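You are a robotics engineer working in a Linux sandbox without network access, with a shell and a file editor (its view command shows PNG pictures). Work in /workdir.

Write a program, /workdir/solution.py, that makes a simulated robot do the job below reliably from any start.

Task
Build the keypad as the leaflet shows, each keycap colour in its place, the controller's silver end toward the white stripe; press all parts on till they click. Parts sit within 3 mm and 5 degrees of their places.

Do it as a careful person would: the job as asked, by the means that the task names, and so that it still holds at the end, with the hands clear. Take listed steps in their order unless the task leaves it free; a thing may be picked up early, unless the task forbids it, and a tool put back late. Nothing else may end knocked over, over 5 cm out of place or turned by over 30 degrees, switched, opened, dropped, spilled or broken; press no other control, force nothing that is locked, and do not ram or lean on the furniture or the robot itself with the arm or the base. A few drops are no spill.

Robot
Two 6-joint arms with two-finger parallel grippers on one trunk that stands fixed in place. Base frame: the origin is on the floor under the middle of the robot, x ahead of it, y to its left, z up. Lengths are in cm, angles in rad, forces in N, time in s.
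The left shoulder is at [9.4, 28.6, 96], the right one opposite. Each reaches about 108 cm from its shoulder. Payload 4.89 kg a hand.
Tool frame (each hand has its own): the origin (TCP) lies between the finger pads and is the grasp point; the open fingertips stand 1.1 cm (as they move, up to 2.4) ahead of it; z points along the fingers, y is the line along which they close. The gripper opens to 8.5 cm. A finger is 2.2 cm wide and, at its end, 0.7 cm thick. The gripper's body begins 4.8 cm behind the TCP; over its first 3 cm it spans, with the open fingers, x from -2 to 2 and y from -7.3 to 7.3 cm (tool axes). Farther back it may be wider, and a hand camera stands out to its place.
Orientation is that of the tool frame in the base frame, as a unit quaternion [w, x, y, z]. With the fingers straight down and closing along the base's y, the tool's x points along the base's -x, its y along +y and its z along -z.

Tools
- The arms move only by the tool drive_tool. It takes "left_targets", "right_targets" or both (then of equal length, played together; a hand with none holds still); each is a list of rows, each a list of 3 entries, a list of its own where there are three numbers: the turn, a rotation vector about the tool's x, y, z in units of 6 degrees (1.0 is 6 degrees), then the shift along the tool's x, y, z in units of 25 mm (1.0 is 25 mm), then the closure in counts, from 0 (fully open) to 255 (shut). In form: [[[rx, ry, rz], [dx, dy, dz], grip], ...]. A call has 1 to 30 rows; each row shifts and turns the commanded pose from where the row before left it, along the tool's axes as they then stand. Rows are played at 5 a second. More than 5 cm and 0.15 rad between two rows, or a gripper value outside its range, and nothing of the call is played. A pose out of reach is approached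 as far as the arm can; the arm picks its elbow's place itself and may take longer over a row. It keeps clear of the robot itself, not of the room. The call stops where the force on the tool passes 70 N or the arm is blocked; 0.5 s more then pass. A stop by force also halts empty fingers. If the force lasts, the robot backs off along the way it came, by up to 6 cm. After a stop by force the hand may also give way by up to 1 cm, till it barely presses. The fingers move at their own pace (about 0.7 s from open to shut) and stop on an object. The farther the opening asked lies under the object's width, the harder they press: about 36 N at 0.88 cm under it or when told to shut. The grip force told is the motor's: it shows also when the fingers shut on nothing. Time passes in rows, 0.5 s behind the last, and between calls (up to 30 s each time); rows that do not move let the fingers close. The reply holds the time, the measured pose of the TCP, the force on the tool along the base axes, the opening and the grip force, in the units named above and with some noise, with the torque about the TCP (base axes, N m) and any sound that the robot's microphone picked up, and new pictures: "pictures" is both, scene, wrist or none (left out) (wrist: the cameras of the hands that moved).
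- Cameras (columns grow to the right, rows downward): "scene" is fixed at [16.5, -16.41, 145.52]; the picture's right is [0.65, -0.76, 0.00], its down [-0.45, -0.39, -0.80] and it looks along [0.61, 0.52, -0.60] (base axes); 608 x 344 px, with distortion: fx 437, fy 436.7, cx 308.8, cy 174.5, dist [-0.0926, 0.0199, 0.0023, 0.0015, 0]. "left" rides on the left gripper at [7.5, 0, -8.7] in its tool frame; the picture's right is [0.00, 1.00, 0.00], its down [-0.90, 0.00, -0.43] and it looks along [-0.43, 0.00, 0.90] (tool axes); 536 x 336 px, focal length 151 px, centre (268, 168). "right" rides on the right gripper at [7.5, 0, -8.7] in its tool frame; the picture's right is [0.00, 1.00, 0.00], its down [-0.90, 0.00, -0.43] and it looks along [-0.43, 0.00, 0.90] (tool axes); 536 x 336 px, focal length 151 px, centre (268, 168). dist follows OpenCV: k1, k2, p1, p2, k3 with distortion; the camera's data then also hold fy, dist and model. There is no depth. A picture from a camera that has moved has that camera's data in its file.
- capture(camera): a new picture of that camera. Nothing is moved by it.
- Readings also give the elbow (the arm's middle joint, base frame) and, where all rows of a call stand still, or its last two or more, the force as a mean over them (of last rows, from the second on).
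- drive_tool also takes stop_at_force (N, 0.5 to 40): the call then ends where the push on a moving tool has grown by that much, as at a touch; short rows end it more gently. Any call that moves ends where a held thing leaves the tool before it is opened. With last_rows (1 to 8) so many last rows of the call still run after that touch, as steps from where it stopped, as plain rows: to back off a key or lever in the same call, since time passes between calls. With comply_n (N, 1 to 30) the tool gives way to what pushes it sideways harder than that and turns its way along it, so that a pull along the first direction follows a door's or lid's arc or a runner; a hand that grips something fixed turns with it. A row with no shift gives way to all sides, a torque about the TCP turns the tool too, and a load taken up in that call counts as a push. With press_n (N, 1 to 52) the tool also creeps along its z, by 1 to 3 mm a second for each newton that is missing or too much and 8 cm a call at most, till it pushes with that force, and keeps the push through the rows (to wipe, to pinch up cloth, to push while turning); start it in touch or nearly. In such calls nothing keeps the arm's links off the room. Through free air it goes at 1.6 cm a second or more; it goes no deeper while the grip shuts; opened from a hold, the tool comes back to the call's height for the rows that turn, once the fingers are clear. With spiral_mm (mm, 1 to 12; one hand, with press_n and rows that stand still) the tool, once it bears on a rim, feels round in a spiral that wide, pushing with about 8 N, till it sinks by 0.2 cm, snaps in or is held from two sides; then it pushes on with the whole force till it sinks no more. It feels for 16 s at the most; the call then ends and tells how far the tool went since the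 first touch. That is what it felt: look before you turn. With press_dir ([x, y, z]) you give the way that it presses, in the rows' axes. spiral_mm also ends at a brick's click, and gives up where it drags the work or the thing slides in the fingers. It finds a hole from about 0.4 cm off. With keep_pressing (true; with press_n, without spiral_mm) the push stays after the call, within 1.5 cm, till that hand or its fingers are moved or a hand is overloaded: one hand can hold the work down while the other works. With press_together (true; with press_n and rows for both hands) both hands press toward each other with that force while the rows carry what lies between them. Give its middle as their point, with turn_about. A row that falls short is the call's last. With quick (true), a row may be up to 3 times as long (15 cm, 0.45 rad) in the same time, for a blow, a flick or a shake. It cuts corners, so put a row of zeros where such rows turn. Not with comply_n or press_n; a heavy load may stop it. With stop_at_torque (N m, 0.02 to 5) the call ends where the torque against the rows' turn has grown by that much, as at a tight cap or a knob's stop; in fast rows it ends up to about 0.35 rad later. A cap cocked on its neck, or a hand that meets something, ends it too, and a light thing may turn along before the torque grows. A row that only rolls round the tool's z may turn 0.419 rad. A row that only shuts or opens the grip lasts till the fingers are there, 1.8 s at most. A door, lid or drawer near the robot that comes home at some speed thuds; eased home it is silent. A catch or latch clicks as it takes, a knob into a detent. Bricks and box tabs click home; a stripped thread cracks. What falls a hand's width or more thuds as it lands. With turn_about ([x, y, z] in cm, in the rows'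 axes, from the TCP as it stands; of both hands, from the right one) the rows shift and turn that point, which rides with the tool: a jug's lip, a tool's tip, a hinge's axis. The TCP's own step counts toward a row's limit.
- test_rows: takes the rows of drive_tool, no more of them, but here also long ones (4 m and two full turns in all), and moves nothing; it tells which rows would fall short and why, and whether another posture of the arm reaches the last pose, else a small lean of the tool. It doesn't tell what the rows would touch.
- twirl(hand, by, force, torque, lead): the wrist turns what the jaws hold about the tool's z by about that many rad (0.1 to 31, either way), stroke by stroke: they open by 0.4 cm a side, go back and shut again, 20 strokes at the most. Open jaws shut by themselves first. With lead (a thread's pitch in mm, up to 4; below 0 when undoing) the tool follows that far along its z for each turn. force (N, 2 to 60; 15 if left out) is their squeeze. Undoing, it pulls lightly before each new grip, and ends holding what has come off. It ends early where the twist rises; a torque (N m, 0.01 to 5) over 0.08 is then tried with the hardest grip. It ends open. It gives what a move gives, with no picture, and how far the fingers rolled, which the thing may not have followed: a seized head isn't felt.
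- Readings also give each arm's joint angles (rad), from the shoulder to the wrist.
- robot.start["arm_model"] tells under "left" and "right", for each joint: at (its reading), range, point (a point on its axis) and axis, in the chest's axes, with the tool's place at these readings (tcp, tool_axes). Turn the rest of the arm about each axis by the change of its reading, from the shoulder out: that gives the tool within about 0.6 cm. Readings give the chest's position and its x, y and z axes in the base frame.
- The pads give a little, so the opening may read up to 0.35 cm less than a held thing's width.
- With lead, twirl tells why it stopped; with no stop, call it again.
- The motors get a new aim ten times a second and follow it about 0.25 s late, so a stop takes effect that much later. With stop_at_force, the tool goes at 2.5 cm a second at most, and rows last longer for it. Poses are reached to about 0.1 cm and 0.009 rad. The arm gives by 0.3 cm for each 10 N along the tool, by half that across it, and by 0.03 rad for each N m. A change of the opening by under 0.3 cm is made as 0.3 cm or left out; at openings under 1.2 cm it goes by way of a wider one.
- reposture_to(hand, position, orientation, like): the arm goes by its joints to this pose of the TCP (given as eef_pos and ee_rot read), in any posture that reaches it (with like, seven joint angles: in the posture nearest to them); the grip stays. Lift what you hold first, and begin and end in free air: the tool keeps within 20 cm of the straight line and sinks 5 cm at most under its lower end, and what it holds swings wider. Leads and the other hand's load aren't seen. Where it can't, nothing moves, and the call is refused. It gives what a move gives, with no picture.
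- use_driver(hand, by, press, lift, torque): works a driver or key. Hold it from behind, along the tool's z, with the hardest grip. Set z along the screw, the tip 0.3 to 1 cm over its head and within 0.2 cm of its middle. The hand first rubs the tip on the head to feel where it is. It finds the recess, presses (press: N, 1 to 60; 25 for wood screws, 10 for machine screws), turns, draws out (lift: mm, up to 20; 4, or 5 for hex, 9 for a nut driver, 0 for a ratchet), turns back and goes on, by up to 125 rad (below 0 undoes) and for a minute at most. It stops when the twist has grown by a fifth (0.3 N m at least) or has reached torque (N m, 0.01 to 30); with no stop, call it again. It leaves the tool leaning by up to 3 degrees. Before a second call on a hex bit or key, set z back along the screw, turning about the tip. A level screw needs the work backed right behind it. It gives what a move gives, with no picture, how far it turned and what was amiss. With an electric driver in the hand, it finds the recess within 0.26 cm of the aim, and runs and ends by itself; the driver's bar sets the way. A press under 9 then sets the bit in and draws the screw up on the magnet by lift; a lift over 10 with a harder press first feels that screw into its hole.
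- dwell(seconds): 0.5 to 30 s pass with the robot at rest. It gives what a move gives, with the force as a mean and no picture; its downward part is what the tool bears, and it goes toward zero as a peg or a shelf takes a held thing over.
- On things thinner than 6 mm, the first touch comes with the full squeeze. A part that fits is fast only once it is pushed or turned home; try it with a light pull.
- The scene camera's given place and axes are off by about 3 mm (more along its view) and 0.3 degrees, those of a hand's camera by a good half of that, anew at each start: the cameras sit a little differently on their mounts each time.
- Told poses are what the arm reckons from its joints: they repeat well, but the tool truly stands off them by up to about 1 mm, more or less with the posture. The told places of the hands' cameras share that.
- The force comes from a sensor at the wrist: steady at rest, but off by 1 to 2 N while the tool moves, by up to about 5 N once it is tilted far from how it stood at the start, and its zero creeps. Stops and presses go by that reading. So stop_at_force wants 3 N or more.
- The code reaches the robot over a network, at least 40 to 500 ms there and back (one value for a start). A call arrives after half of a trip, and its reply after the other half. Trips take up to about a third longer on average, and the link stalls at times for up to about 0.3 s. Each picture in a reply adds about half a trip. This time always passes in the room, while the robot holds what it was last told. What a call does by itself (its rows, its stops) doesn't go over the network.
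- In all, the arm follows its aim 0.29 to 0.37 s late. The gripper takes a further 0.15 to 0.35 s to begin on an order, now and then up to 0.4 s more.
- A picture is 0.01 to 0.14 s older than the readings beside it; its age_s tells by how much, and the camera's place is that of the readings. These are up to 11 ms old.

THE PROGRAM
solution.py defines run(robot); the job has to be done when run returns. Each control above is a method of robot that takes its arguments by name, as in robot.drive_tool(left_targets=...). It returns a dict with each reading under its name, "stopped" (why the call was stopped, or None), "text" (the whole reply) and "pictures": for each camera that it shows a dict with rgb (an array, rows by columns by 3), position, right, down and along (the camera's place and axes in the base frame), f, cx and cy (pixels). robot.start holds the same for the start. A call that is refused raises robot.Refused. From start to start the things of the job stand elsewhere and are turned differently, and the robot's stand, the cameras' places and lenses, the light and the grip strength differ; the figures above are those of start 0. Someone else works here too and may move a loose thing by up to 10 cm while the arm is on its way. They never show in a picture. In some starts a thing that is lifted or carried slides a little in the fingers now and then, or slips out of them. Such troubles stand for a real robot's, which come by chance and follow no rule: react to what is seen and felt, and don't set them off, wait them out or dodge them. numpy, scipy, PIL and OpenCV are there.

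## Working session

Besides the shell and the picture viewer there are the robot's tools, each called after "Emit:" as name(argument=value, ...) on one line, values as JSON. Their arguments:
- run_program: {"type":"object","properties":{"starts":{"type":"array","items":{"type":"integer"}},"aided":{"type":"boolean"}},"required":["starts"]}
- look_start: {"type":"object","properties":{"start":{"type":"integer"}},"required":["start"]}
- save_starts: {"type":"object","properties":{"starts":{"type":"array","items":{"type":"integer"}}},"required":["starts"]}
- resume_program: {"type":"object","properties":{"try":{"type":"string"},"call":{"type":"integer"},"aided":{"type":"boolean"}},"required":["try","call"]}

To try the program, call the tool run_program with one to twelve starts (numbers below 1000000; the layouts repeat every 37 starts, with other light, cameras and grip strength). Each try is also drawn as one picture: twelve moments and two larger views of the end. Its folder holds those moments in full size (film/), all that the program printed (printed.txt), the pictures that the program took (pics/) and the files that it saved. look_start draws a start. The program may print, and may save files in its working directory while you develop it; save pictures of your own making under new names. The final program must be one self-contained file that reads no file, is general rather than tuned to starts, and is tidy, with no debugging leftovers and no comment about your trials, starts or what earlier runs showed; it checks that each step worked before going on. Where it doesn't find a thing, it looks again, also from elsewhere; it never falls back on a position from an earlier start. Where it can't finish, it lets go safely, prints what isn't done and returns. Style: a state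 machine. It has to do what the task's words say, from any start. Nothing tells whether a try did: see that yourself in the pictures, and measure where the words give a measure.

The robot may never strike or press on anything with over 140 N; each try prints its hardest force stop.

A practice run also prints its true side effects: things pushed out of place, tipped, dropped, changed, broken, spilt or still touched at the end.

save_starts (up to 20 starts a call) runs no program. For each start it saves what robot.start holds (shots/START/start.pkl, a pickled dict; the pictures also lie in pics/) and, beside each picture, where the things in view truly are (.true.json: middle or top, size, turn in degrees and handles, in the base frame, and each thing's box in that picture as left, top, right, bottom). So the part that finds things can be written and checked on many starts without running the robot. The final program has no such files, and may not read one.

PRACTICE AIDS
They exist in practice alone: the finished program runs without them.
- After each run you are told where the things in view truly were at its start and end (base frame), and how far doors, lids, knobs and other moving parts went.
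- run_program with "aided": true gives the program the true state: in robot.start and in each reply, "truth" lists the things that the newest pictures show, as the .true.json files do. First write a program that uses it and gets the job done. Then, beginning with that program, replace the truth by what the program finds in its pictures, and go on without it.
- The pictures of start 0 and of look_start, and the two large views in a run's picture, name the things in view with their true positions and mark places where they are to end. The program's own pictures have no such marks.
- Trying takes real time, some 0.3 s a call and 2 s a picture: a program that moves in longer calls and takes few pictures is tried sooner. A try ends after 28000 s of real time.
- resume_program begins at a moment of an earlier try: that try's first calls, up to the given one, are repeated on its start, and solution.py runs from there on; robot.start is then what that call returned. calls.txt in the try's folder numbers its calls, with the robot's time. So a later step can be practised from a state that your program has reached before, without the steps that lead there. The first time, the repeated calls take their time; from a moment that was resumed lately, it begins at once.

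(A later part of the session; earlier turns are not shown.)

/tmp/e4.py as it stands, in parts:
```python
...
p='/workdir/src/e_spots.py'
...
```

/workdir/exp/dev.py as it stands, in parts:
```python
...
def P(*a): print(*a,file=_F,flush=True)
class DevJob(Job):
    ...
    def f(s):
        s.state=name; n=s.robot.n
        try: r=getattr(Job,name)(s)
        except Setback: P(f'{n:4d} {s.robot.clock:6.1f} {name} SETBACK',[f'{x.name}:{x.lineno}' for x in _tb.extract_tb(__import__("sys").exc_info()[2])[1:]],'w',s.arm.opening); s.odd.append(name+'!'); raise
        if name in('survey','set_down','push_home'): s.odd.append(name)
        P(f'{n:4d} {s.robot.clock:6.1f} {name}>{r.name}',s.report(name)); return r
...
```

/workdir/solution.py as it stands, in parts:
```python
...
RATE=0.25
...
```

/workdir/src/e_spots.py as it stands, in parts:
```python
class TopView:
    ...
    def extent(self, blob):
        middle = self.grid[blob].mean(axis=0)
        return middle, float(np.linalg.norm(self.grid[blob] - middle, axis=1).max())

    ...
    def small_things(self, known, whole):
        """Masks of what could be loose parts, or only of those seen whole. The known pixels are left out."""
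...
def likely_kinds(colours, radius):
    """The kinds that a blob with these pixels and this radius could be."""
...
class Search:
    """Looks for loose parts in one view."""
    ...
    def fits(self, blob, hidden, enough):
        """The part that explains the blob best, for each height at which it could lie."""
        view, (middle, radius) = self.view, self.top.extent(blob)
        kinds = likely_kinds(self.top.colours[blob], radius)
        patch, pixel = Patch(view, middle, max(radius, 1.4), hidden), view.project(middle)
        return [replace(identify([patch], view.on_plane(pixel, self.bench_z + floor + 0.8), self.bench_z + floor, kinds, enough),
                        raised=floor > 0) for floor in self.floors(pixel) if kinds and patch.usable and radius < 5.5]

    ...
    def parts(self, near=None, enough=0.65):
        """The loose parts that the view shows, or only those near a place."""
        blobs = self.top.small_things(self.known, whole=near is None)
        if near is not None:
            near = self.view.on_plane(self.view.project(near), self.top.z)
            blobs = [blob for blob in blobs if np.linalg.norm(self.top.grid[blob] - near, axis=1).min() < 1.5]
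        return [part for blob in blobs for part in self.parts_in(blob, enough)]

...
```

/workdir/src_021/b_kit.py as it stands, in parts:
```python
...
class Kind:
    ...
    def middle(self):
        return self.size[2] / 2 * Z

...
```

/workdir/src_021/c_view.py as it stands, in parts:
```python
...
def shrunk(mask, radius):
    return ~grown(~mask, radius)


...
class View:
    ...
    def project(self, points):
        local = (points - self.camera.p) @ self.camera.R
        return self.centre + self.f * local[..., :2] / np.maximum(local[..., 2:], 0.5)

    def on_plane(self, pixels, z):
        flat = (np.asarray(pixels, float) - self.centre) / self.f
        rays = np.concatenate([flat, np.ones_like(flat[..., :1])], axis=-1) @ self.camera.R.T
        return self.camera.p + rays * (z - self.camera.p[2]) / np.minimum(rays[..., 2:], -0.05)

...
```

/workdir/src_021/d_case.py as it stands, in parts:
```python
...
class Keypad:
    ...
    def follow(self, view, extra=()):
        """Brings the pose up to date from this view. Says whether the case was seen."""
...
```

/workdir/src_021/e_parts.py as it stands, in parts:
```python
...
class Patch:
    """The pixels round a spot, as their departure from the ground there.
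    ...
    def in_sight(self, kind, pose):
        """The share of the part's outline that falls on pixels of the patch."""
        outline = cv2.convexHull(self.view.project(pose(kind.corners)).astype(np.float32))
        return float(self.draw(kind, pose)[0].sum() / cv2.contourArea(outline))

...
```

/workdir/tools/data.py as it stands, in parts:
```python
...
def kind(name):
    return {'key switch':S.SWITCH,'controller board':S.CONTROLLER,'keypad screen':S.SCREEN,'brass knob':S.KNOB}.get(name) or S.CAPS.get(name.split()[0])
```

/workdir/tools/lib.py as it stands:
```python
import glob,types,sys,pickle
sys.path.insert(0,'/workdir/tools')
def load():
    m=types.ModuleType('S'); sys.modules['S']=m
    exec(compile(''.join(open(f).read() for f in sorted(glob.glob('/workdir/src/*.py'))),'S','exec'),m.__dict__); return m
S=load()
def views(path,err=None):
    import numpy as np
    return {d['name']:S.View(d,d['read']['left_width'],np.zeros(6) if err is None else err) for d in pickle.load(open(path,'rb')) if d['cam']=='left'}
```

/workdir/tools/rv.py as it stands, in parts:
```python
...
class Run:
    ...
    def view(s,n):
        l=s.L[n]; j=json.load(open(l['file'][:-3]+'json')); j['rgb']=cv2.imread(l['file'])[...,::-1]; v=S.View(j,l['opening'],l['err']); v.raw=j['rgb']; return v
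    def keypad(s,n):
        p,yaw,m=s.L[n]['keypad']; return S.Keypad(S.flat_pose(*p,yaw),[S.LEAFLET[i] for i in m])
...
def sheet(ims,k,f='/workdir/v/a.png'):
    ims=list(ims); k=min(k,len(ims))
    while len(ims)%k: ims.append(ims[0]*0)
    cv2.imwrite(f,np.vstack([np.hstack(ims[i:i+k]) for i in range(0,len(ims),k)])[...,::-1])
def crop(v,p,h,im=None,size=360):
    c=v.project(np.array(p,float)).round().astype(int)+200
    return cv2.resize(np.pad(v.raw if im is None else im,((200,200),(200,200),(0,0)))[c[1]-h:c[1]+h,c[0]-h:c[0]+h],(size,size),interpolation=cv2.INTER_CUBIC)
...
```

Emit:
run_program(starts=[20,21,22,23,24,25,26,27,28,29], aided=true)

```text
start 20: the program ran to its end; ended at 1514 s after 703 calls; force stops 0; side effects: none; picture: runs/022_start20/film.png
truly, at the start (base frame, cm): keypad case middle [77.7, 33.5, 75.7], turned -8.0 degrees; controller board middle [84.5, 69.8, 74.6], turned 32.0 degrees; keypad screen middle [83.6, 63.0, 75.0], turned 84.0 degrees; key switch middle [90.9, 49.2, 74.9], turned 35.0 degrees; red keycap middle [84.9, 51.0, 74.6], turned -7.0 degrees; key switch middle [88.8, 61.8, 74.9], turned 176.0 degrees; orange keycap middle [91.0, 28.6, 74.6], turned -48.0 degrees; key switch middle [83.5, 23.9, 74.9], turned -141.0 degrees; yellow keycap middle [75.3, 23.7, 74.6], turned -164.0 degrees; key switch middle [66.4, 45.4, 74.9], turned 123.0 degrees; green keycap middle [91.7, 12.4, 74.6], turned -14.0 degrees; key switch middle [67.4, 53.9, 74.9], turned -164.0 degrees; white keycap middle [70.1, 16.5, 74.6], turned 170.0 degrees; key switch middle [83.1, 55.4, 74.9], turned -125.0 degrees; pink keycap middle [69.5, 24.1, 74.6], turned 125.0 degrees; key switch middle [90.2, 55.9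, 74.9], turned 151.0 degrees
truly, at the end (base frame, cm): keypad case middle [77.8, 33.5, 75.7], turned -8.0 degrees; controller board middle [68.4, 46.6, 74.5], turned 2.0 degrees; keypad screen middle [83.6, 63.0, 75.0], turned 84.0 degrees; red keycap middle [75.0, 37.7, 77.3], turned 172.0 degrees; orange keycap middle [77.2, 37.4, 77.3], turned -98.0 degrees; yellow keycap middle [79.4, 37.1, 77.3], turned 172.0 degrees; green keycap middle [81.5, 36.8, 77.3], turned 82.0 degrees; key switch middle [66.2, 52.9, 74.8], turned 109.0 degrees; white keycap middle [74.0, 30.2, 77.3], turned 172.0 degrees; pink keycap middle [76.2, 29.9, 77.3], turned 82.0 degrees; purple keycap middle [78.3, 29.6, 77.3], turned 172.0 degrees; blue keycap middle [64.8, 34.2, 74.6], turned 167.0 degrees; brass knob middle [82.6, 32.8, 77.1], turned -164.0 degrees; brass knob middle [72.9, 34.2, 77.1], turned 61.0 degrees; switch holder middle [74.5, 53.7, 74.7], turned -90.0 degrees; teal kit box left front ear middle [67.4, -34.7, 74.1], turned to -0.0 degrees (shut 90.0, open 0.0)
truly, parts that move: teal kit box left front ear turns from 90 (shut) to 0 (open) degrees: -0 at the start, -0 to -0 on the way, -0 at the end
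Not mounted: switch at (+3.3, -3.8); blue keycap at (+3.3, -3.8); controller at (+0.0, +0.0); screen at (+0.0, +0.0)
calls 703 cpu 214 {'set_down': 14, 'survey': 39}

start 21: the program ran to its end; ended at 1874 s after 928 calls; force stops 0; side effects: none; picture: runs/022_start21/film.png
truly, at the start (base frame, cm): keypad case middle [80.2, 35.3, 75.7], turned -84.0 degrees; controller board middle [80.3, 20.0, 74.6], turned -119.0 degrees; keypad screen middle [68.4, 34.1, 75.0], turned 167.0 degrees; key switch middle [70.1, 67.6, 74.9], turned -101.0 degrees; red keycap middle [89.5, 38.0, 74.6], turned 173.0 degrees; key switch middle [69.6, 44.0, 74.9], turned -166.0 degrees; orange keycap middle [77.3, 14.6, 74.6], turned -73.0 degrees; key switch middle [62.7, 30.9, 74.9], turned 108.0 degrees; yellow keycap middle [69.0, 21.5, 74.6], turned -62.0 degrees; key switch middle [83.6, 67.7, 74.9], turned 28.0 degrees; green keycap middle [70.3, 12.9, 74.6], turned 1.0 degrees; key switch middle [95.6, 42.7, 74.9], turned 72.0 degrees; white keycap middle [63.5, 49.5, 74.6], turned -80.0 degrees; key switch middle [79.4, 69.6, 74.9], turned -46.0 degrees; pink keycap middle [64.3, 11.6, 74.6], turned 140.0 degrees; key switch middle [91.4, 16.4, 74.9], turned -114.0 degrees
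truly, at the end (base frame, cm): keypad case middle [80.3, 35.3, 75.7], turned -85.0 degrees; controller board middle [80.3, 35.3, 76.8], turned -85.0 degrees; keypad screen middle [75.7, 28.8, 77.5], turned 9.0 degrees; red keycap middle [83.8, 39.0, 77.3], turned -175.0 degrees; orange keycap middle [84.0, 36.8, 77.3], turned 5.0 degrees; yellow keycap middle [84.2, 34.6, 77.3], turned 6.0 degrees; green keycap middle [84.4, 32.4, 77.3], turned -85.0 degrees; white keycap middle [76.2, 38.2, 77.3], turned -175.0 degrees; pink keycap middle [76.4, 36.1, 77.3], turned 95.0 degrees; purple keycap middle [76.6, 33.9, 77.3], turned -85.0 degrees; blue keycap middle [76.8, 31.7, 77.3], turned -174.0 degrees; brass knob middle [80.8, 30.4, 77.1], turned 117.0 degrees; brass knob middle [79.8, 40.2, 77.1], turned 163.0 degrees; switch holder middle [74.5, 53.8, 74.7], turned -90.0 degrees; teal kit box left front ear middle [67.4, -34.7, 74.1], turned to -0.0 degrees (shut 90.0, open 0.0); teal kit box left side middle [67.4, -23.9, 74.1], turned to 0.0 degrees (shut 90.0, open 0.0)
truly, parts that move: teal kit box left front ear turns from 90 (shut) to 0 (open) degrees: -0 at the start, -0 to -0 on the way, -0 at the end; teal kit box left side turns from 90 (shut) to 0 (open) degrees: 0 at the start, 0 to 0 on the way, 0 at the end
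Not mounted: screen at (+0.0, +0.0)
calls 928 cpu 242 {'set_down': 17, 'survey': 47, 'grip!': 5, 'push_home!': 1}

start 22: the program ran to its end; ended at 1617 s after 754 calls; force stops 0; side effects: none; picture: runs/022_start22/film.png
truly, at the start (base frame, cm): keypad case middle [79.5, 36.2, 75.7], turned -90.0 degrees; controller board middle [92.1, 25.0, 74.6], turned 100.0 degrees; keypad screen middle [90.6, 46.1, 75.0], turned 179.0 degrees; key switch middle [67.4, 59.4, 74.9], turned -114.0 degrees; red keycap middle [95.4, 17.6, 74.6], turned -131.0 degrees; key switch middle [101.0, 49.9, 74.9], turned -124.0 degrees; orange keycap middle [86.2, 15.5, 74.6], turned -45.0 degrees; key switch middle [68.5, 29.5, 74.9], turned -18.0 degrees; yellow keycap middle [66.7, 35.1, 74.6], turned 44.0 degrees; key switch middle [71.0, 33.7, 74.9], turned -86.0 degrees; green keycap middle [87.1, 24.8, 74.6], turned 179.0 degrees; key switch middle [66.9, 23.6, 74.9], turned 129.0 degrees; white keycap middle [65.7, 41.6, 74.6], turned -147.0 degrees; key switch middle [62.2, 49.5, 74.9], turned -78.0 degrees; pink keycap middle [82.3, 47.1, 74.6], turned 107.0 degrees; key switch middle [67.7, 45.9, 74.9], turned 178.0 degrees
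truly, at the end (base frame, cm): keypad case middle [79.5, 36.2, 75.7], turned -90.0 degrees; keypad screen middle [79.5, 36.2, 77.0], turned 90.0 degrees; red keycap middle [83.3, 39.5, 77.3], turned -180.0 degrees; key switch middle [68.9, 48.5, 74.8], turned 90.0 degrees; orange keycap middle [83.3, 37.3, 77.3], turned -90.0 degrees; yellow keycap middle [83.3, 35.1, 77.3], turned -180.0 degrees; green keycap middle [83.3, 32.9, 77.3], turned -90.0 degrees; white keycap middle [75.7, 39.5, 77.3], turned -89.0 degrees; key switch middle [75.7, 35.1, 76.1], turned -90.0 degrees; pink keycap middle [75.7, 37.3, 77.3], turned 90.0 degrees; key switch middle [83.3, 32.9, 76.1], turned 90.0 degrees; purple keycap middle [75.7, 35.1, 77.3], turned -180.0 degrees; blue keycap middle [63.9, 16.5, 74.6], turned -14.0 degrees; brass knob middle [79.5, 41.1, 77.1], turned -22.0 degrees; brass knob middle [79.5, 31.3, 77.1], turned -158.0 degrees; switch holder middle [74.5, 53.7, 74.7], turned -90.0 degrees
Not mounted: switch at (+3.3, -3.8); blue keycap at (+3.3, -3.8)
calls 754 cpu 160 {'set_down': 17, 'carry!': 1, 'survey': 21, 'grip!': 1, 'set_down!': 1}

start 23: the program ran to its end; ended at 1707 s after 813 calls; force stops 0; side effects: none; picture: runs/022_start23/film.png
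truly, at the start (base frame, cm): keypad case middle [80.5, 35.9, 75.7], turned 92.0 degrees; controller board middle [73.3, 68.0, 74.6], turned 30.0 degrees; keypad screen middle [64.7, 62.4, 75.0], turned -129.0 degrees; key switch middle [97.4, 37.1, 74.9], turned -111.0 degrees; red keycap middle [92.3, 24.2, 74.6], turned -110.0 degrees; key switch middle [95.3, 45.9, 74.9], turned 111.0 degrees; orange keycap middle [90.0, 35.9, 74.6], turned 28.0 degrees; key switch middle [89.3, 65.3, 74.9], turned -28.0 degrees; yellow keycap middle [72.5, 25.1, 74.6], turned -16.0 degrees; key switch middle [83.9, 24.5, 74.9], turned -18.0 degrees; green keycap middle [68.7, 17.3, 74.6], turned 24.0 degrees; key switch middle [90.0, 58.8, 74.9], turned 134.0 degrees; white keycap middle [89.5, 41.5, 74.6], turned 18.0 degrees; key switch middle [75.8, 16.4, 74.9], turned 156.0 degrees; pink keycap middle [67.2, 44.4, 74.6], turned 144.0 degrees; key switch middle [67.2, 49.9, 74.9], turned -29.0 degrees
truly, at the end (base frame, cm): keypad case middle [80.5, 35.6, 75.7], turned 92.0 degrees; controller board middle [80.5, 35.6, 76.8], turned 92.0 degrees; keypad screen middle [73.9, 56.2, 76.4], turned -88.0 degrees; red keycap middle [76.8, 32.2, 77.3], turned -178.0 degrees; key switch middle [97.7, 45.8, 74.8], turned 87.0 degrees; orange keycap middle [76.7, 34.4, 77.3], turned 2.0 degrees; yellow keycap middle [76.7, 36.6, 77.3], turned 2.0 degrees; green keycap middle [76.6, 38.8, 77.3], turned 92.0 degrees; white keycap middle [84.4, 32.5, 77.3], turned -88.0 degrees; pink keycap middle [84.3, 34.7, 77.3], turned 92.0 degrees; key switch middle [67.8, 38.5, 74.8], turned -90.0 degrees; purple keycap middle [65.0, 33.6, 74.6], turned -138.0 degrees; blue keycap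 middle [97.0, 18.4, 74.6], turned 88.0 degrees; brass knob middle [80.3, 40.5, 77.1], turned -40.0 degrees; brass knob middle [80.7, 30.7, 77.1], turned -177.0 degrees; switch holder middle [74.5, 53.7, 74.7], turned -90.0 degrees
Not mounted: switch at (+1.1, -3.8); switch at (+3.3, -3.8); purple keycap at (+1.1, -3.8); blue keycap at (+3.3, -3.8); screen at (+0.0, +0.0)
calls 813 cpu 327 {'set_down': 10, 'survey': 92}

start 24: the program ran to its end; ended at 1786 s after 735 calls; force stops 0; side effects: kp cap4 on the floor; picture: runs/022_start24/film.png
truly, at the start (base frame, cm): keypad case middle [79.5, 36.2, 75.7], turned -90.0 degrees; controller board middle [65.4, 50.7, 74.6], turned -130.0 degrees; keypad screen middle [95.1, 44.8, 75.0], turned 56.0 degrees; key switch middle [94.9, 55.0, 74.9], turned 17.0 degrees; red keycap middle [87.9, 47.9, 74.6], turned -119.0 degrees; key switch middle [69.8, 43.0, 74.9], turned 168.0 degrees; orange keycap middle [70.9, 29.3, 74.6], turned -150.0 degrees; key switch middle [69.2, 20.2, 74.9], turned -111.0 degrees; yellow keycap middle [74.0, 17.2, 74.6], turned -102.0 degrees; key switch middle [89.7, 62.7, 74.9], turned 119.0 degrees; green keycap middle [86.3, 15.9, 74.6], turned -14.0 degrees; key switch middle [96.4, 37.6, 74.9], turned -153.0 degrees; white keycap middle [93.0, 22.2, 74.6], turned 94.0 degrees; key switch middle [78.0, 25.1, 74.9], turned 46.0 degrees; pink keycap middle [69.2, 16.3, 74.6], turned -64.0 degrees; key switch middle [65.5, 33.0, 74.9], turned -29.0 degrees
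truly, at the end (base frame, cm): keypad case middle [79.6, 36.3, 75.7], turned -90.0 degrees; keypad screen middle [79.6, 36.3, 77.0], turned 90.0 degrees; key switch middle [75.8, 39.6, 76.1], turned 89.0 degrees; red keycap middle [83.4, 39.5, 77.3], turned 180.0 degrees; orange keycap middle [83.4, 37.3, 77.3], turned 180.0 degrees; yellow keycap middle [83.4, 35.1, 77.3], turned -180.0 degrees; key switch middle [75.9, 40.9, 76.8], turned 92.0 degrees; green keycap middle [83.4, 32.9, 77.3], turned 90.0 degrees; pink keycap middle [75.8, 37.4, 77.3], turned 0.0 degrees; key switch middle [72.8, 31.6, 74.8], turned -164.0 degrees; purple keycap middle [64.7, 43.0, 74.6], turned 86.0 degrees; blue keycap middle [90.0, 37.4, 74.6], turned 145.0 degrees; brass knob middle [79.6, 41.2, 77.1], turned 157.0 degrees; brass knob middle [79.6, 31.4, 77.1], turned -112.0 degrees; switch holder middle [74.5, 53.7, 74.7], turned -90.0 degrees; teal kit box left front ear middle [67.4, -34.7, 74.1], turned to -0.0 degrees (shut 90.0, open 0.0)
truly, parts that move: teal kit box left front ear turns from 90 (shut) to 0 (open) degrees: -0 at the start, -0 to -0 on the way, -0 at the end
Not mounted: switch at (+1.1, -3.8); switch at (+3.3, -3.8); white keycap at (-3.3, -3.8); purple keycap at (+1.1, -3.8); blue keycap at (+3.3, -3.8)
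calls 735 cpu 323 {'set_down': 4, 'grip!': 13, 'push_home!': 1, 'survey': 77}

start 25: the program ran to its end; ended at 988 s after 539 calls; force stops 0; side effects: none; picture: runs/022_start25/film.png
truly, at the start (base frame, cm): keypad case middle [79.9, 49.5, 75.7], turned 3.0 degrees; controller board middle [82.7, 69.7, 74.6], turned -15.0 degrees; keypad screen middle [93.6, 67.7, 75.0], turned -120.0 degrees; key switch middle [84.9, 77.2, 74.9], turned 131.0 degrees; red keycap middle [94.7, 40.9, 74.6], turned 97.0 degrees; key switch middle [81.6, 61.1, 74.9], turned -92.0 degrees; orange keycap middle [65.9, 41.0, 74.6], turned 94.0 degrees; key switch middle [65.1, 45.8, 74.9], turned 137.0 degrees; yellow keycap middle [72.4, 26.7, 74.6], turned -60.0 degrees; key switch middle [93.0, 32.1, 74.9], turned 136.0 degrees; green keycap middle [88.2, 31.7, 74.6], turned 148.0 degrees; key switch middle [67.5, 31.3, 74.9], turned 14.0 degrees; white keycap middle [91.4, 47.7, 74.6], turned 57.0 degrees; key switch middle [65.5, 50.3, 74.9], turned 135.0 degrees; pink keycap middle [68.6, 35.7, 74.6], turned -152.0 degrees; key switch middle [93.8, 55.8, 74.9], turned 41.0 degrees
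truly, at the end (base frame, cm): keypad case middle [79.8, 49.3, 75.7], turned 3.0 degrees; keypad screen middle [79.8, 49.3, 77.0], turned -177.0 degrees; red keycap middle [76.3, 53.0, 77.3], turned 93.0 degrees; orange keycap middle [78.5, 53.1, 77.3], turned 93.0 degrees; yellow keycap middle [80.7, 53.2, 77.3], turned -88.0 degrees; green keycap middle [82.9, 53.3, 77.3], turned -177.0 degrees; white keycap middle [76.7, 45.4, 77.3], turned 94.0 degrees; pink keycap middle [78.9, 45.5, 77.3], turned -177.0 degrees; purple keycap middle [81.1, 45.6, 77.3], turned 3.0 degrees; blue keycap middle [83.3, 45.7, 77.3], turned -177.0 degrees; brass knob middle [74.9, 49.1, 77.1], turned 76.0 degrees; brass knob middle [84.7, 49.6, 77.1], turned 100.0 degrees; teal kit box left front ear middle [67.4, -24.7, 74.1], turned to -0.0 degrees (shut 90.0, open 0.0); mini board middle [68.5, -42.2, 74.8], turned -87.0 degrees; switch holder middle [74.5, 63.8, 74.7], turned -90.0 degrees; teal kit box left side middle [67.4, -13.9, 74.1], turned to 0.0 degrees (shut 90.0, open 0.0)
truly, parts that move: teal kit box left front ear turns from 90 (shut) to 0 (open) degrees: -0 at the start, -0 to -0 on the way, -0 at the end; teal kit box left side turns from 90 (shut) to 0 (open) degrees: 0 at the start, 0 to 0 on the way, 0 at the end
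The keypad is built.
calls 539 cpu 103 {'set_down': 7, 'carry!': 1, 'grip!': 1}

start 26: the program ran to its end; ended at 1380 s after 629 calls; force stops 0; side effects: none; picture: runs/022_start26/film.png
truly, at the start (base frame, cm): keypad case middle [80.0, 34.9, 75.7], turned -94.0 degrees; controller board middle [89.3, 44.3, 74.6], turned 100.0 degrees; keypad screen middle [85.4, 62.3, 75.0], turned -91.0 degrees; key switch middle [87.9, 51.7, 74.9], turned 2.0 degrees; red keycap middle [71.1, 27.1, 74.6], turned 59.0 degrees; key switch middle [81.4, 49.3, 74.9], turned 13.0 degrees; orange keycap middle [68.5, 22.0, 74.6], turned 33.0 degrees; key switch middle [80.8, 23.4, 74.9], turned 141.0 degrees; yellow keycap middle [64.7, 12.8, 74.6], turned -8.0 degrees; key switch middle [68.5, 34.8, 74.9], turned 67.0 degrees; green keycap middle [98.6, 25.3, 74.6], turned -46.0 degrees; key switch middle [86.6, 23.0, 74.9], turned 155.0 degrees; white keycap middle [72.5, 20.8, 74.6], turned -66.0 degrees; key switch middle [63.6, 36.7, 74.9], turned -73.0 degrees; pink keycap middle [91.2, 34.7, 74.6], turned 53.0 degrees; key switch middle [64.0, 47.7, 74.9], turned 153.0 degrees
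truly, at the end (base frame, cm): keypad case middle [79.9, 35.1, 75.7], turned -94.0 degrees; controller board middle [79.9, 35.1, 76.8], turned -94.0 degrees; keypad screen middle [77.5, 44.7, 75.0], turned -9.0 degrees; red keycap middle [83.9, 38.2, 77.3], turned -4.0 degrees; orange keycap middle [83.8, 36.0, 77.3], turned 86.0 degrees; yellow keycap middle [83.6, 33.8, 77.3], turned -93.0 degrees; green keycap middle [83.5, 31.6, 77.3], turned -4.0 degrees; key switch middle [83.5, 31.6, 76.1], turned 86.0 degrees; white keycap middle [76.3, 38.7, 77.3], turned -4.0 degrees; pink keycap middle [76.2, 36.5, 77.3], turned -5.0 degrees; key switch middle [75.9, 32.1, 76.1], turned 87.0 degrees; purple keycap middle [76.0, 34.3, 77.3], turned -4.0 degrees; blue keycap middle [75.9, 32.1, 77.3], turned -3.0 degrees; brass knob middle [80.2, 40.0, 77.1], turned 63.0 degrees; brass knob middle [79.6, 30.2, 77.1], turned 153.0 degrees; switch holder middle [74.5, 53.7, 74.7], turned -90.0 degrees
Not mounted: screen at (+0.0, +0.0)
calls 629 cpu 278 {'set_down': 7, 'survey': 47}

start 27: the program ran to its end; ended at 1098 s after 554 calls; force stops 0; side effects: none; picture: runs/022_start27/film.png
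truly, at the start (base frame, cm): keypad case middle [80.6, 35.5, 75.7], turned -93.0 degrees; controller board middle [64.8, 35.6, 74.6], turned -28.0 degrees; keypad screen middle [92.5, 31.5, 75.0], turned -174.0 degrees; key switch middle [89.9, 68.9, 74.9], turned 51.0 degrees; red keycap middle [74.0, 20.7, 74.6], turned -151.0 degrees; key switch middle [83.6, 52.4, 74.9], turned 44.0 degrees; orange keycap middle [92.1, 25.6, 74.6], turned 53.0 degrees; key switch middle [81.7, 47.4, 74.9], turned 153.0 degrees; yellow keycap middle [70.1, 16.5, 74.6], turned 119.0 degrees; key switch middle [91.9, 53.5, 74.9], turned 10.0 degrees; green keycap middle [68.2, 11.1, 74.6], turned -55.0 degrees; key switch middle [83.3, 64.5, 74.9], turned -15.0 degrees; white keycap middle [89.1, 15.4, 74.6], turned -3.0 degrees; key switch middle [65.1, 53.8, 74.9], turned 170.0 degrees; pink keycap middle [61.5, 47.0, 74.6], turned -95.0 degrees; key switch middle [67.0, 42.7, 74.9], turned -140.0 degrees
truly, at the end (base frame, cm): keypad case middle [80.5, 35.4, 75.7], turned -94.0 degrees; keypad screen middle [80.5, 35.4, 77.0], turned -95.0 degrees; red keycap middle [84.5, 38.4, 77.3], turned -93.0 degrees; key switch middle [76.4, 32.4, 76.1], turned -94.0 degrees; orange keycap middle [84.3, 36.2, 77.3], turned -5.0 degrees; yellow keycap middle [84.2, 34.0, 77.3], turned 176.0 degrees; green keycap middle [84.0, 31.8, 77.3], turned -4.0 degrees; key switch middle [84.0, 31.8, 76.1], turned -94.0 degrees; white keycap middle [76.9, 38.9, 77.3], turned 86.0 degrees; pink keycap middle [76.8, 36.8, 77.3], turned -4.0 degrees; purple keycap middle [76.6, 34.6, 77.3], turned -94.0 degrees; blue keycap middle [76.4, 32.4, 77.3], turned -94.0 degrees; brass knob middle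 [80.1, 30.5, 77.1], turned -118.0 degrees; brass knob middle [80.8, 40.2, 77.1], turned 2.0 degrees; switch holder middle [74.5, 53.7, 74.7], turned -90.0 degrees; teal kit box left front ear middle [67.4, -34.7, 74.2], turned to 0.0 degrees (shut 90.0, open 0.0)
truly, parts that move: teal kit box left front ear turns from 90 (shut) to 0 (open) degrees: 0 at the start, 0 to 0 on the way, 0 at the end
The keypad is built.
calls 554 cpu 104 {'survey': 4, 'set_down': 7, 'set_down!': 1, 'grip!': 1}

start 28: the program ran to its end; ended at 1441 s after 727 calls; force stops 0; side effects: none; picture: runs/022_start28/film.png
truly, at the start (base frame, cm): keypad case middle [79.5, 48.1, 75.7], turned -90.0 degrees; controller board middle [77.4, 80.7, 74.6], turned 76.0 degrees; keypad screen middle [63.6, 67.4, 75.0], turned -72.0 degrees; key switch middle [85.3, 59.0, 74.9], turned -96.0 degrees; red keycap middle [83.0, 33.5, 74.6], turned 85.0 degrees; key switch middle [98.2, 44.9, 74.9], turned -43.0 degrees; orange keycap middle [70.7, 48.6, 74.6], turned -121.0 degrees; key switch middle [65.6, 60.2, 74.9], turned -165.0 degrees; yellow keycap middle [69.2, 44.3, 74.6], turned 97.0 degrees; key switch middle [91.0, 57.5, 74.9], turned 131.0 degrees; green keycap middle [65.2, 42.7, 74.6], turned -74.0 degrees; key switch middle [84.5, 71.8, 74.9], turned -151.0 degrees; white keycap middle [75.8, 36.2, 74.6], turned 118.0 degrees; key switch middle [88.4, 40.5, 74.9], turned -78.0 degrees; pink keycap middle [90.6, 20.7, 74.6], turned -14.0 degrees; key switch middle [95.0, 49.8, 74.9], turned 177.0 degrees
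truly, at the end (base frame, cm): keypad case middle [79.6, 47.9, 75.7], turned -90.0 degrees; keypad screen middle [79.6, 47.9, 77.0], turned -90.0 degrees; key switch middle [75.8, 44.6, 76.1], turned 179.0 degrees; red keycap middle [83.4, 51.2, 77.3], turned 0.0 degrees; orange keycap middle [83.4, 49.0, 77.3], turned 180.0 degrees; yellow keycap middle [83.4, 46.8, 77.3], turned 180.0 degrees; key switch middle [83.4, 44.6, 76.1], turned 179.0 degrees; green keycap middle [83.4, 44.6, 77.3], turned -1.0 degrees; white keycap middle [75.8, 51.2, 77.3], turned 179.0 degrees; pink keycap middle [75.8, 49.0, 77.3], turned -90.0 degrees; purple keycap middle [75.8, 46.8, 77.3], turned -90.0 degrees; blue keycap middle [75.8, 44.6, 77.3], turned -90.0 degrees; brass knob middle [79.6, 52.8, 77.1], turned -29.0 degrees; brass knob middle [79.6, 43.0, 77.1], turned -104.0 degrees; switch holder middle [74.5, 63.7, 74.7], turned -90.0 degrees; teal kit box left front ear middle [67.4, -24.7, 74.1], turned to -0.0 degrees (shut 90.0, open 0.0)
truly, parts that move: teal kit box left front ear turns from 90 (shut) to 0 (open) degrees: -0 at the start, -0 to -0 on the way, -0 at the end
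The keypad is built.
calls 727 cpu 151 {'set_down': 18, 'carry!': 1}

start 29: the program ran to its end; ended at 1473 s after 788 calls; force stops 0; side effects: none; picture: runs/022_start29/film.png
truly, at the start (base frame, cm): keypad case middle [78.1, 33.2, 75.7], turned 97.0 degrees; controller board middle [83.6, 17.7, 74.6], turned 143.0 degrees; keypad screen middle [84.6, 69.6, 75.0], turned -172.0 degrees; key switch middle [76.6, 66.7, 74.9], turned 103.0 degrees; red keycap middle [89.5, 31.5, 74.6], turned 133.0 degrees; key switch middle [66.4, 55.3, 74.9], turned -116.0 degrees; orange keycap middle [69.0, 21.0, 74.6], turned 12.0 degrees; key switch middle [78.2, 19.2, 74.9], turned 16.0 degrees; yellow keycap middle [63.6, 30.6, 74.6], turned -107.0 degrees; key switch middle [63.5, 61.8, 74.9], turned -16.0 degrees; green keycap middle [78.7, 22.9, 74.6], turned 70.0 degrees; key switch middle [86.9, 44.6, 74.9], turned 134.0 degrees; white keycap middle [82.6, 48.7, 74.6], turned 63.0 degrees; key switch middle [87.9, 27.2, 74.9], turned -53.0 degrees; pink keycap middle [66.1, 13.2, 74.6], turned 159.0 degrees; key switch middle [84.9, 55.4, 74.9], turned 119.0 degrees
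truly, at the end (base frame, cm): keypad case middle [78.0, 33.1, 75.7], turned 96.0 degrees; controller board middle [75.8, 29.0, 77.7], turned 8.0 degrees; keypad screen middle [84.6, 69.6, 75.0], turned -172.0 degrees; red keycap middle [74.6, 29.4, 77.3], turned -174.0 degrees; orange keycap middle [74.4, 31.5, 77.3], turned -84.0 degrees; yellow keycap middle [74.1, 33.7, 77.3], turned -173.0 degrees; green keycap middle [73.9, 35.9, 77.3], turned 97.0 degrees; white keycap middle [82.2, 30.2, 77.3], turned 7.0 degrees; key switch middle [73.9, 35.9, 76.1], turned 6.0 degrees; pink keycap middle [81.9, 32.4, 77.3], turned 96.0 degrees; key switch middle [81.4, 36.8, 76.1], turned 6.0 degrees; purple keycap middle [81.7, 34.6, 77.3], turned -173.0 degrees; blue keycap middle [81.4, 36.8, 77.3], turned 96.0 degrees; brass knob middle [78.6, 28.2, 77.1], turned -120.0 degrees; brass knob middle [77.5, 37.9, 77.1], turned 73.0 degrees; switch holder middle [74.5, 53.7, 74.7], turned -90.0 degrees
Not mounted: controller at (+0.0, +0.0); screen at (+0.0, +0.0)
calls 788 cpu 194 {'set_down!': 1, 'set_down': 11, 'grip!': 2, 'survey': 85, 'push_home': 1}
```

```bash
cd /workdir; cp -r src src_022
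for s in 20 22 23; do python tools/odd.py 022_start$s 170 70 | grep -E "^==|switch|controller|screen" | sed 's/\(\.\. \)\{3,\}/... /' | tail -17; done
```

```text
255 switch NOT THERE [67.38 52.72 74.83] .. ..
265 switch NOT THERE [67.43 52.82 74.83] .. .. ..
281 switch NOT THERE [67.41 52.72 74.9] .
285 switch NOT THERE [67.36 52.68 74.9] .
289 switch NOT THERE [67.4 52.82 74.83] .. .. .
301 switch NOT THERE [67.39 52.72 74.83] .. .
517 controller [84.48 69.97 74.6] t0 s0.86 D y31 l0>0 c0.2 DROP near [68.52 51.03]
528 controller [68.27 48.93 74.6] t180 s0.78 R y17 l56>-34 c8.3 <touch>
544 controller NOT THERE [65.17 46.63 75.69] ..
552 controller [68.15 46.7 74.6] t180 s0.77 R y3 l56>-34 c8.3
567 controller NOT THERE [65.11 46.59 75.69] ..
575 controller [68.15 46.64 74.6] t180 s0.78 R y-2 l56>-34 c8.3
590 controller NOT THERE [65.18 46.6 75.69] ..
598 controller [68.18 46.64 74.6] t180 s0.77 R y3 l47>-34 c8.5
613 controller NOT THERE [65.21 46.74 75.7] ..
621 controller [67.87 46.94 74.6] t180 s0.77 R y4 l56>-34 c8.3
636 controller NOT THERE [65.19 46.5 75.69] .
203 switch [62.7 22.36 74.77] t72 s0.82 R y-1 l-16>56 c3.2
235 switch [95.95 44.29 74.77] t72 s0.77 R y35 l-7>-34 c4.8 <touch>
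250 switch [85.45 52.84 74.76] t102 s0.83 R y1 l20>-34 c5.2
265 switch [83.8 59.24 74.77] t72 s0.80 R y1 l2>-34 c4.1
280 switch [82.33 64.42 74.76] t102 s0.82 R y-87 l-34>56 c4.8
295 switch [80.01 65.59 74.9] t0 s0.81 D y-1 l0>0 c0.3 <slip> !carry(check w0.0)
307 switch [76.51 48.48 75.96] t21 s0.93 RAISED R y41 l0>0 c6.6
322 switch NOT THERE [66.11 48.34 74.92] ..
330 switch NOT THERE [67.96 48.34 74.83] .
334 switch NOT THERE [68. 48.49 74.83] ..
340 switch NOT THERE [67.89 48.21 74.83] .. .
348 switch NOT THERE [68.01 48.38 74.83] .
352 switch NOT THERE [67.98 48.23 74.83] .. .. .
364 switch NOT THERE [68.02 48.48 74.83] .
368 switch NOT THERE [67.99 48.32 74.83] .. .. ..
643 controller [92.12 25.06 74.6] t0 s0.84 D y-79 l0>0 c0.7 DROP near [68. 46.38]
654 controller [71.39 40.09 74.6] t180 s0.76 R y-145 l47>-34 c9.8
337 switch NOT THERE [67.78 38.48 74.82] .
539 controller [73.43 67.88 74.59] t0 s0.95 D y30 l0>0 c0.5 DROP tray [73.36 55.47]
550 controller [73.8 55.38 76.08] t3 s0.86 RAISED R y45 l0>0 c5.4
585 screen [64.68 62.33 74.96] t0 s0.93 D y-39 l0>0 c0.2 DROP tray [74.09 56.2] .
600 screen NOT THERE [73.94 57.73 74.96] .
604 screen NOT THERE [74.28 55.36 74.96] .
608 screen NOT THERE [74.28 56.9 74.96] .. .. ..
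622 screen NOT THERE [74.18 55.24 74.96] ... .
648 screen NOT THERE [73.92 57.75 74.96] .
652 screen NOT THERE [74.27 55.5 74.96] .
656 screen NOT THERE [74.31 56.88 74.96] ... .
672 screen NOT THERE [74.17 55.22 74.96] ... ..
696 screen NOT THERE [73.91 57.77 74.96] .
700 screen NOT THERE [74.25 55.4 74.96] .
704 screen NOT THERE [74.3 56.91 74.96] ... .
720 screen NOT THERE [74.14 55.23 74.96] ... ..
744 screen NOT THERE [73.92 57.75 74.96] .
```

```bash
cd /workdir/tools && cat > why.py <<'EOF'
"""why.py (run n x,y,z)... : blobs and fits near a place; picture: raw+blob outline | patch pixels"""
from rv import *
a=sys.argv[1:]; ims=[]
while a:
    R=Run(a[0] if '_' in a[0] else a[0].replace('s','_start')); n=min(m for m in R.L if m>=int(a[1])); near=np.array(a[2].split(','),float); tag=a[0]; a=a[3:]
    v=R.view(n); k=R.keypad(n); k.follow(v); s=S.Search(v,k); T=s.top; q=v.on_plane(v.project(near),T.z); h=int(np.clip(500/np.linalg.norm(v.camera.p-near),20,60))
    im=v.raw.copy(); im[s.known]=im[s.known]*0.5+(0,0,60); im2=v.raw//3; txt=[]
    for b in T.small_things(s.known,False):
        if np.linalg.norm(T.grid[b]-q,axis=1).min()>1.5: continue
        m,r=T.extent(b); P=S.Patch(v,m,max(r,1.4),s.known); px=P.pixels.astype(int); im2[px[1],px[0]]=v.raw[px[1],px[0]]
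        e=v.project(T.grid[b&~S.shrunk(b,1)]).round().astype(int).clip(0,(535,335)); im[e[:,1],e[:,0]]=(0,255,0)
        txt.append(f"r{r:.1f} {[x.name[:6] for x in S.likely_kinds(T.colours[b],r)]} usable {P.usable} "+' '.join(f'{f.kind.name[:6]} t{np.degrees(f.tilt):.0f} z{f.floor:.1f} s{f.share:.2f} sight{P.in_sight(f.kind,f.pose):.2f}' for f in s.fits(b,s.known,1.0)))
    print(tag,n,R.L[n]['state'],txt,'=>',[(p.kind.name[:6],p.middle.round(1).tolist(),round(np.degrees(p.tilt)),round(p.share,2)) for p in s.parts(near,1.0)])
    for i in (im,im2):
        c=np.ascontiguousarray(crop(v,near,h,i,200)); cv2.putText(c,f'{tag} {n}',(2,12),0,.4,(255,255,0),1); ims.append(c)
sheet(ims,8)
EOF
python why.py 022s20 257 66.2,52.9,74.8 022s22 324 68.9,48.5,74.8 022s22 332 68.9,48.5,74.8 022s23 339 67.8,38.5,74.8 022s23 602 73.9,56.2,76.4 022s23 606 73.9,56.2,76.4 022s20 546 68.1,46.7,74.6 022s20 554 68.1,46.7,74.6
```

```text
022s20 257 approach ["r1.2 ['switch', 'white ', 'contro'] usable True white  t93 z74.0 s0.80 sight0.99"] => [('white ', [67.3, 52.8, 74.9], 93, 0.8)]
022s22 324 approach ["r1.2 ['switch', 'white ', 'contro'] usable True white  t93 z74.0 s0.79 sight1.00"] => [('white ', [67.8, 48.4, 74.9], 93, 0.79)]
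022s22 332 approach ["r1.2 ['switch', 'white ', 'contro'] usable True white  t93 z74.0 s0.76 sight1.00"] => [('white ', [67.8, 48.4, 74.9], 93, 0.76)]
022s23 339 approach ["r1.1 ['switch', 'white ', 'contro'] usable True white  t93 z74.0 s0.78 sight1.00"] => [('white ', [67.7, 38.4, 74.8], 93, 0.78)]
022s23 602 approach ["r2.9 ['switch', 'white ', 'contro', 'screen'] usable True screen t0 z74.0 s0.31 sight0.21"] => [('switch', [73.3, 57.2, 74.8], 35, 0.49), ('white ', [73.5, 54.7, 74.6], 0, 0.61)]
022s23 606 approach [] => []
022s20 546 approach ["r1.9 ['switch', 'white ', 'blue k', 'contro', 'screen'] usable True blue k t93 z74.0 s0.80 sight0.99"] => [('blue k', [67.8, 46.7, 74.9], 93, 0.8)]
022s20 554 approach ["r2.1 ['switch', 'white ', 'blue k', 'contro', 'screen'] usable True contro t180 z74.0 s0.82 sight1.03"] => [('contro', [68.2, 46.7, 74.6], 180, 0.82)]
```

View /workdir/v/a.png

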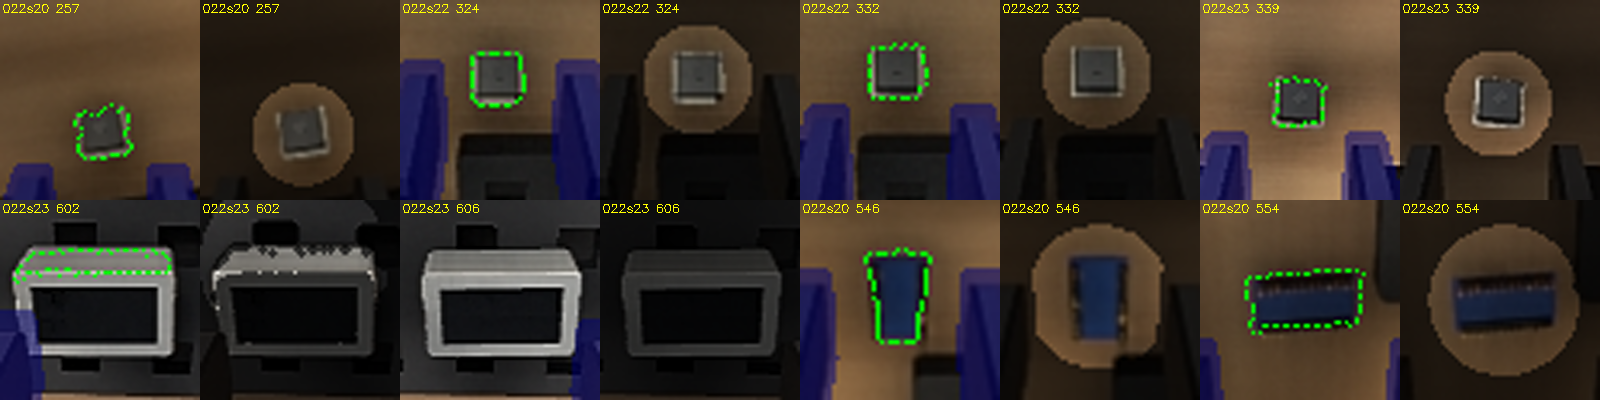

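```bash
cd /workdir
python tools/odd.py 022_start21 200 90 | sed 's/\(\.\. \)\{3,\}/... /' | grep screen | tail -9; python tools/odd.py 022_start24 200 90 | sed 's/\(\.\. \)\{3,\}/... /' | awk 'NR<=9 || /white/' ; python tools/odd.py 022_start26 200 90 | sed 's/\(\.\. \)\{3,\}/... /' | grep screen | head -4;  python tools/odd.py 022_start29 200 90 | sed 's/\(\.\. \)\{3,\}/... /' | grep controller | head -5; python tools/odd.py 022_start23 200 90 | sed 's/\(\.\. \)\{3,\}/... /' | grep -E "DROP|9[678]\.[0-9]* 4" | head -5
```

```text
576 screen NOT THERE [79.62 26.97 74.93] ... ..
594 screen NOT THERE [78.71 29.93 77.47] .. .
604 screen NOT THERE [79.17 29.13 75.47] .
610 screen NOT THERE [78.73 29.92 77.47] .
614 screen NOT THERE [79.87 27.58 74.93] .. .. .
626 screen NOT THERE [78.74 30.05 77.47] ..
632 screen NOT THERE [79.63 26.94 74.93] .. .. ..
646 screen NOT THERE [78.71 29.94 77.47] .. ..
658 screen NOT THERE [79.22 29.13 75.47] .
== 022_start24 Not mounted: switch at (+1.1, -3.8); switch at (+3.3, -3.8); white keycap at (-3.3, -3.8); purple keycap at (+1.1, -3.8); blue keycap at (+3.3, -3.8) calls 735 cpu 323 {'set_down': 4, 'grip!': 13, 'pu
101 switch [65.47 32.87 74.83] t0 s0.82 D y-30 l0>0 c0.5 DROP seat [77.03 37.24]
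128 switch [89.65 62.65 74.83] t0 s0.83 D y29 l0>0 c0.5 DROP path [79. 41.61]
139 switch [75.92 44.12 74.69] t102 s0.73 R y92 l56>-34 c5.0
154 switch NOT THERE [68.81 38.51 74.85]
156 switch [72.39 31.5 74.7] t72 s0.70 R y16 l47>-25 c16.8 <touch> !grip(check w2.84)
165 switch NOT THERE [70.7 38.29 74.83]
167 switch [72.4 31.51 74.7] t72 s0.65 R y15 l2>-34 c17.7 <touch> !grip(check w2.68)
176 switch NOT THERE [70.63 38.3 74.83]
417 white [92.93 22.13 74.55] t0 s0.90 D y3 l0>0 c0.3 <[425] STOP thud [69.66, 38.16, 82.46] [-0.4, 1.3, -0.8]> DROP near [68.47 37.71]
428 white NOT THERE [73.05 31.34 74.55]
430 white [70.69 38.31 74.55] t0 s0.48 err[47.39 27.01 73.95]t180 D y-3 l0>0 c0.3 p7:0.14 p27:-0.20 !push_home(push_home w0.0) ... .
== 022_start26 Not mounted: screen at (+0.0, +0.0) calls 629 cpu 278 {'set_down': 7, 'survey': 47} 
428 screen [85.31 62.38 74.91] t0 s0.87 D y-1 l0>0 c0.0 DROP near [70.21 42.52] .
443 screen NOT THERE [77.42 44.72 74.89] .
447 screen NOT THERE [77.43 43.89 74.91] .. ..
== 022_start29 Not mounted: controller at (+0.0, +0.0); screen at (+0.0, +0.0) calls 788 cpu 194 {'set_down!': 1, 'set_down': 11, 'grip!': 2, 'survey': 85, 'push_home': 1} 
517 controller [83.58 17.81 74.56] t0 s0.91 D y-37 l0>0 c0.5 DROP keypad [79.53 29.96] ... .
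42 switch [83.71 52.03 74.89] t0 s0.84 D y1 l0>0 c0.3 DROP rim [86.48 39.88]
154 switch [67.24 49.77 74.89] t0 s0.88 D y-31 l0>0 c0.5 DROP path [71.18 46.29]
215 switch NOT THERE [97.71 45.64 74.89] .
221 switch NOT THERE [97.67 45.62 74.89] .
225 switch NOT THERE [97.59 45.64 74.89] .
```

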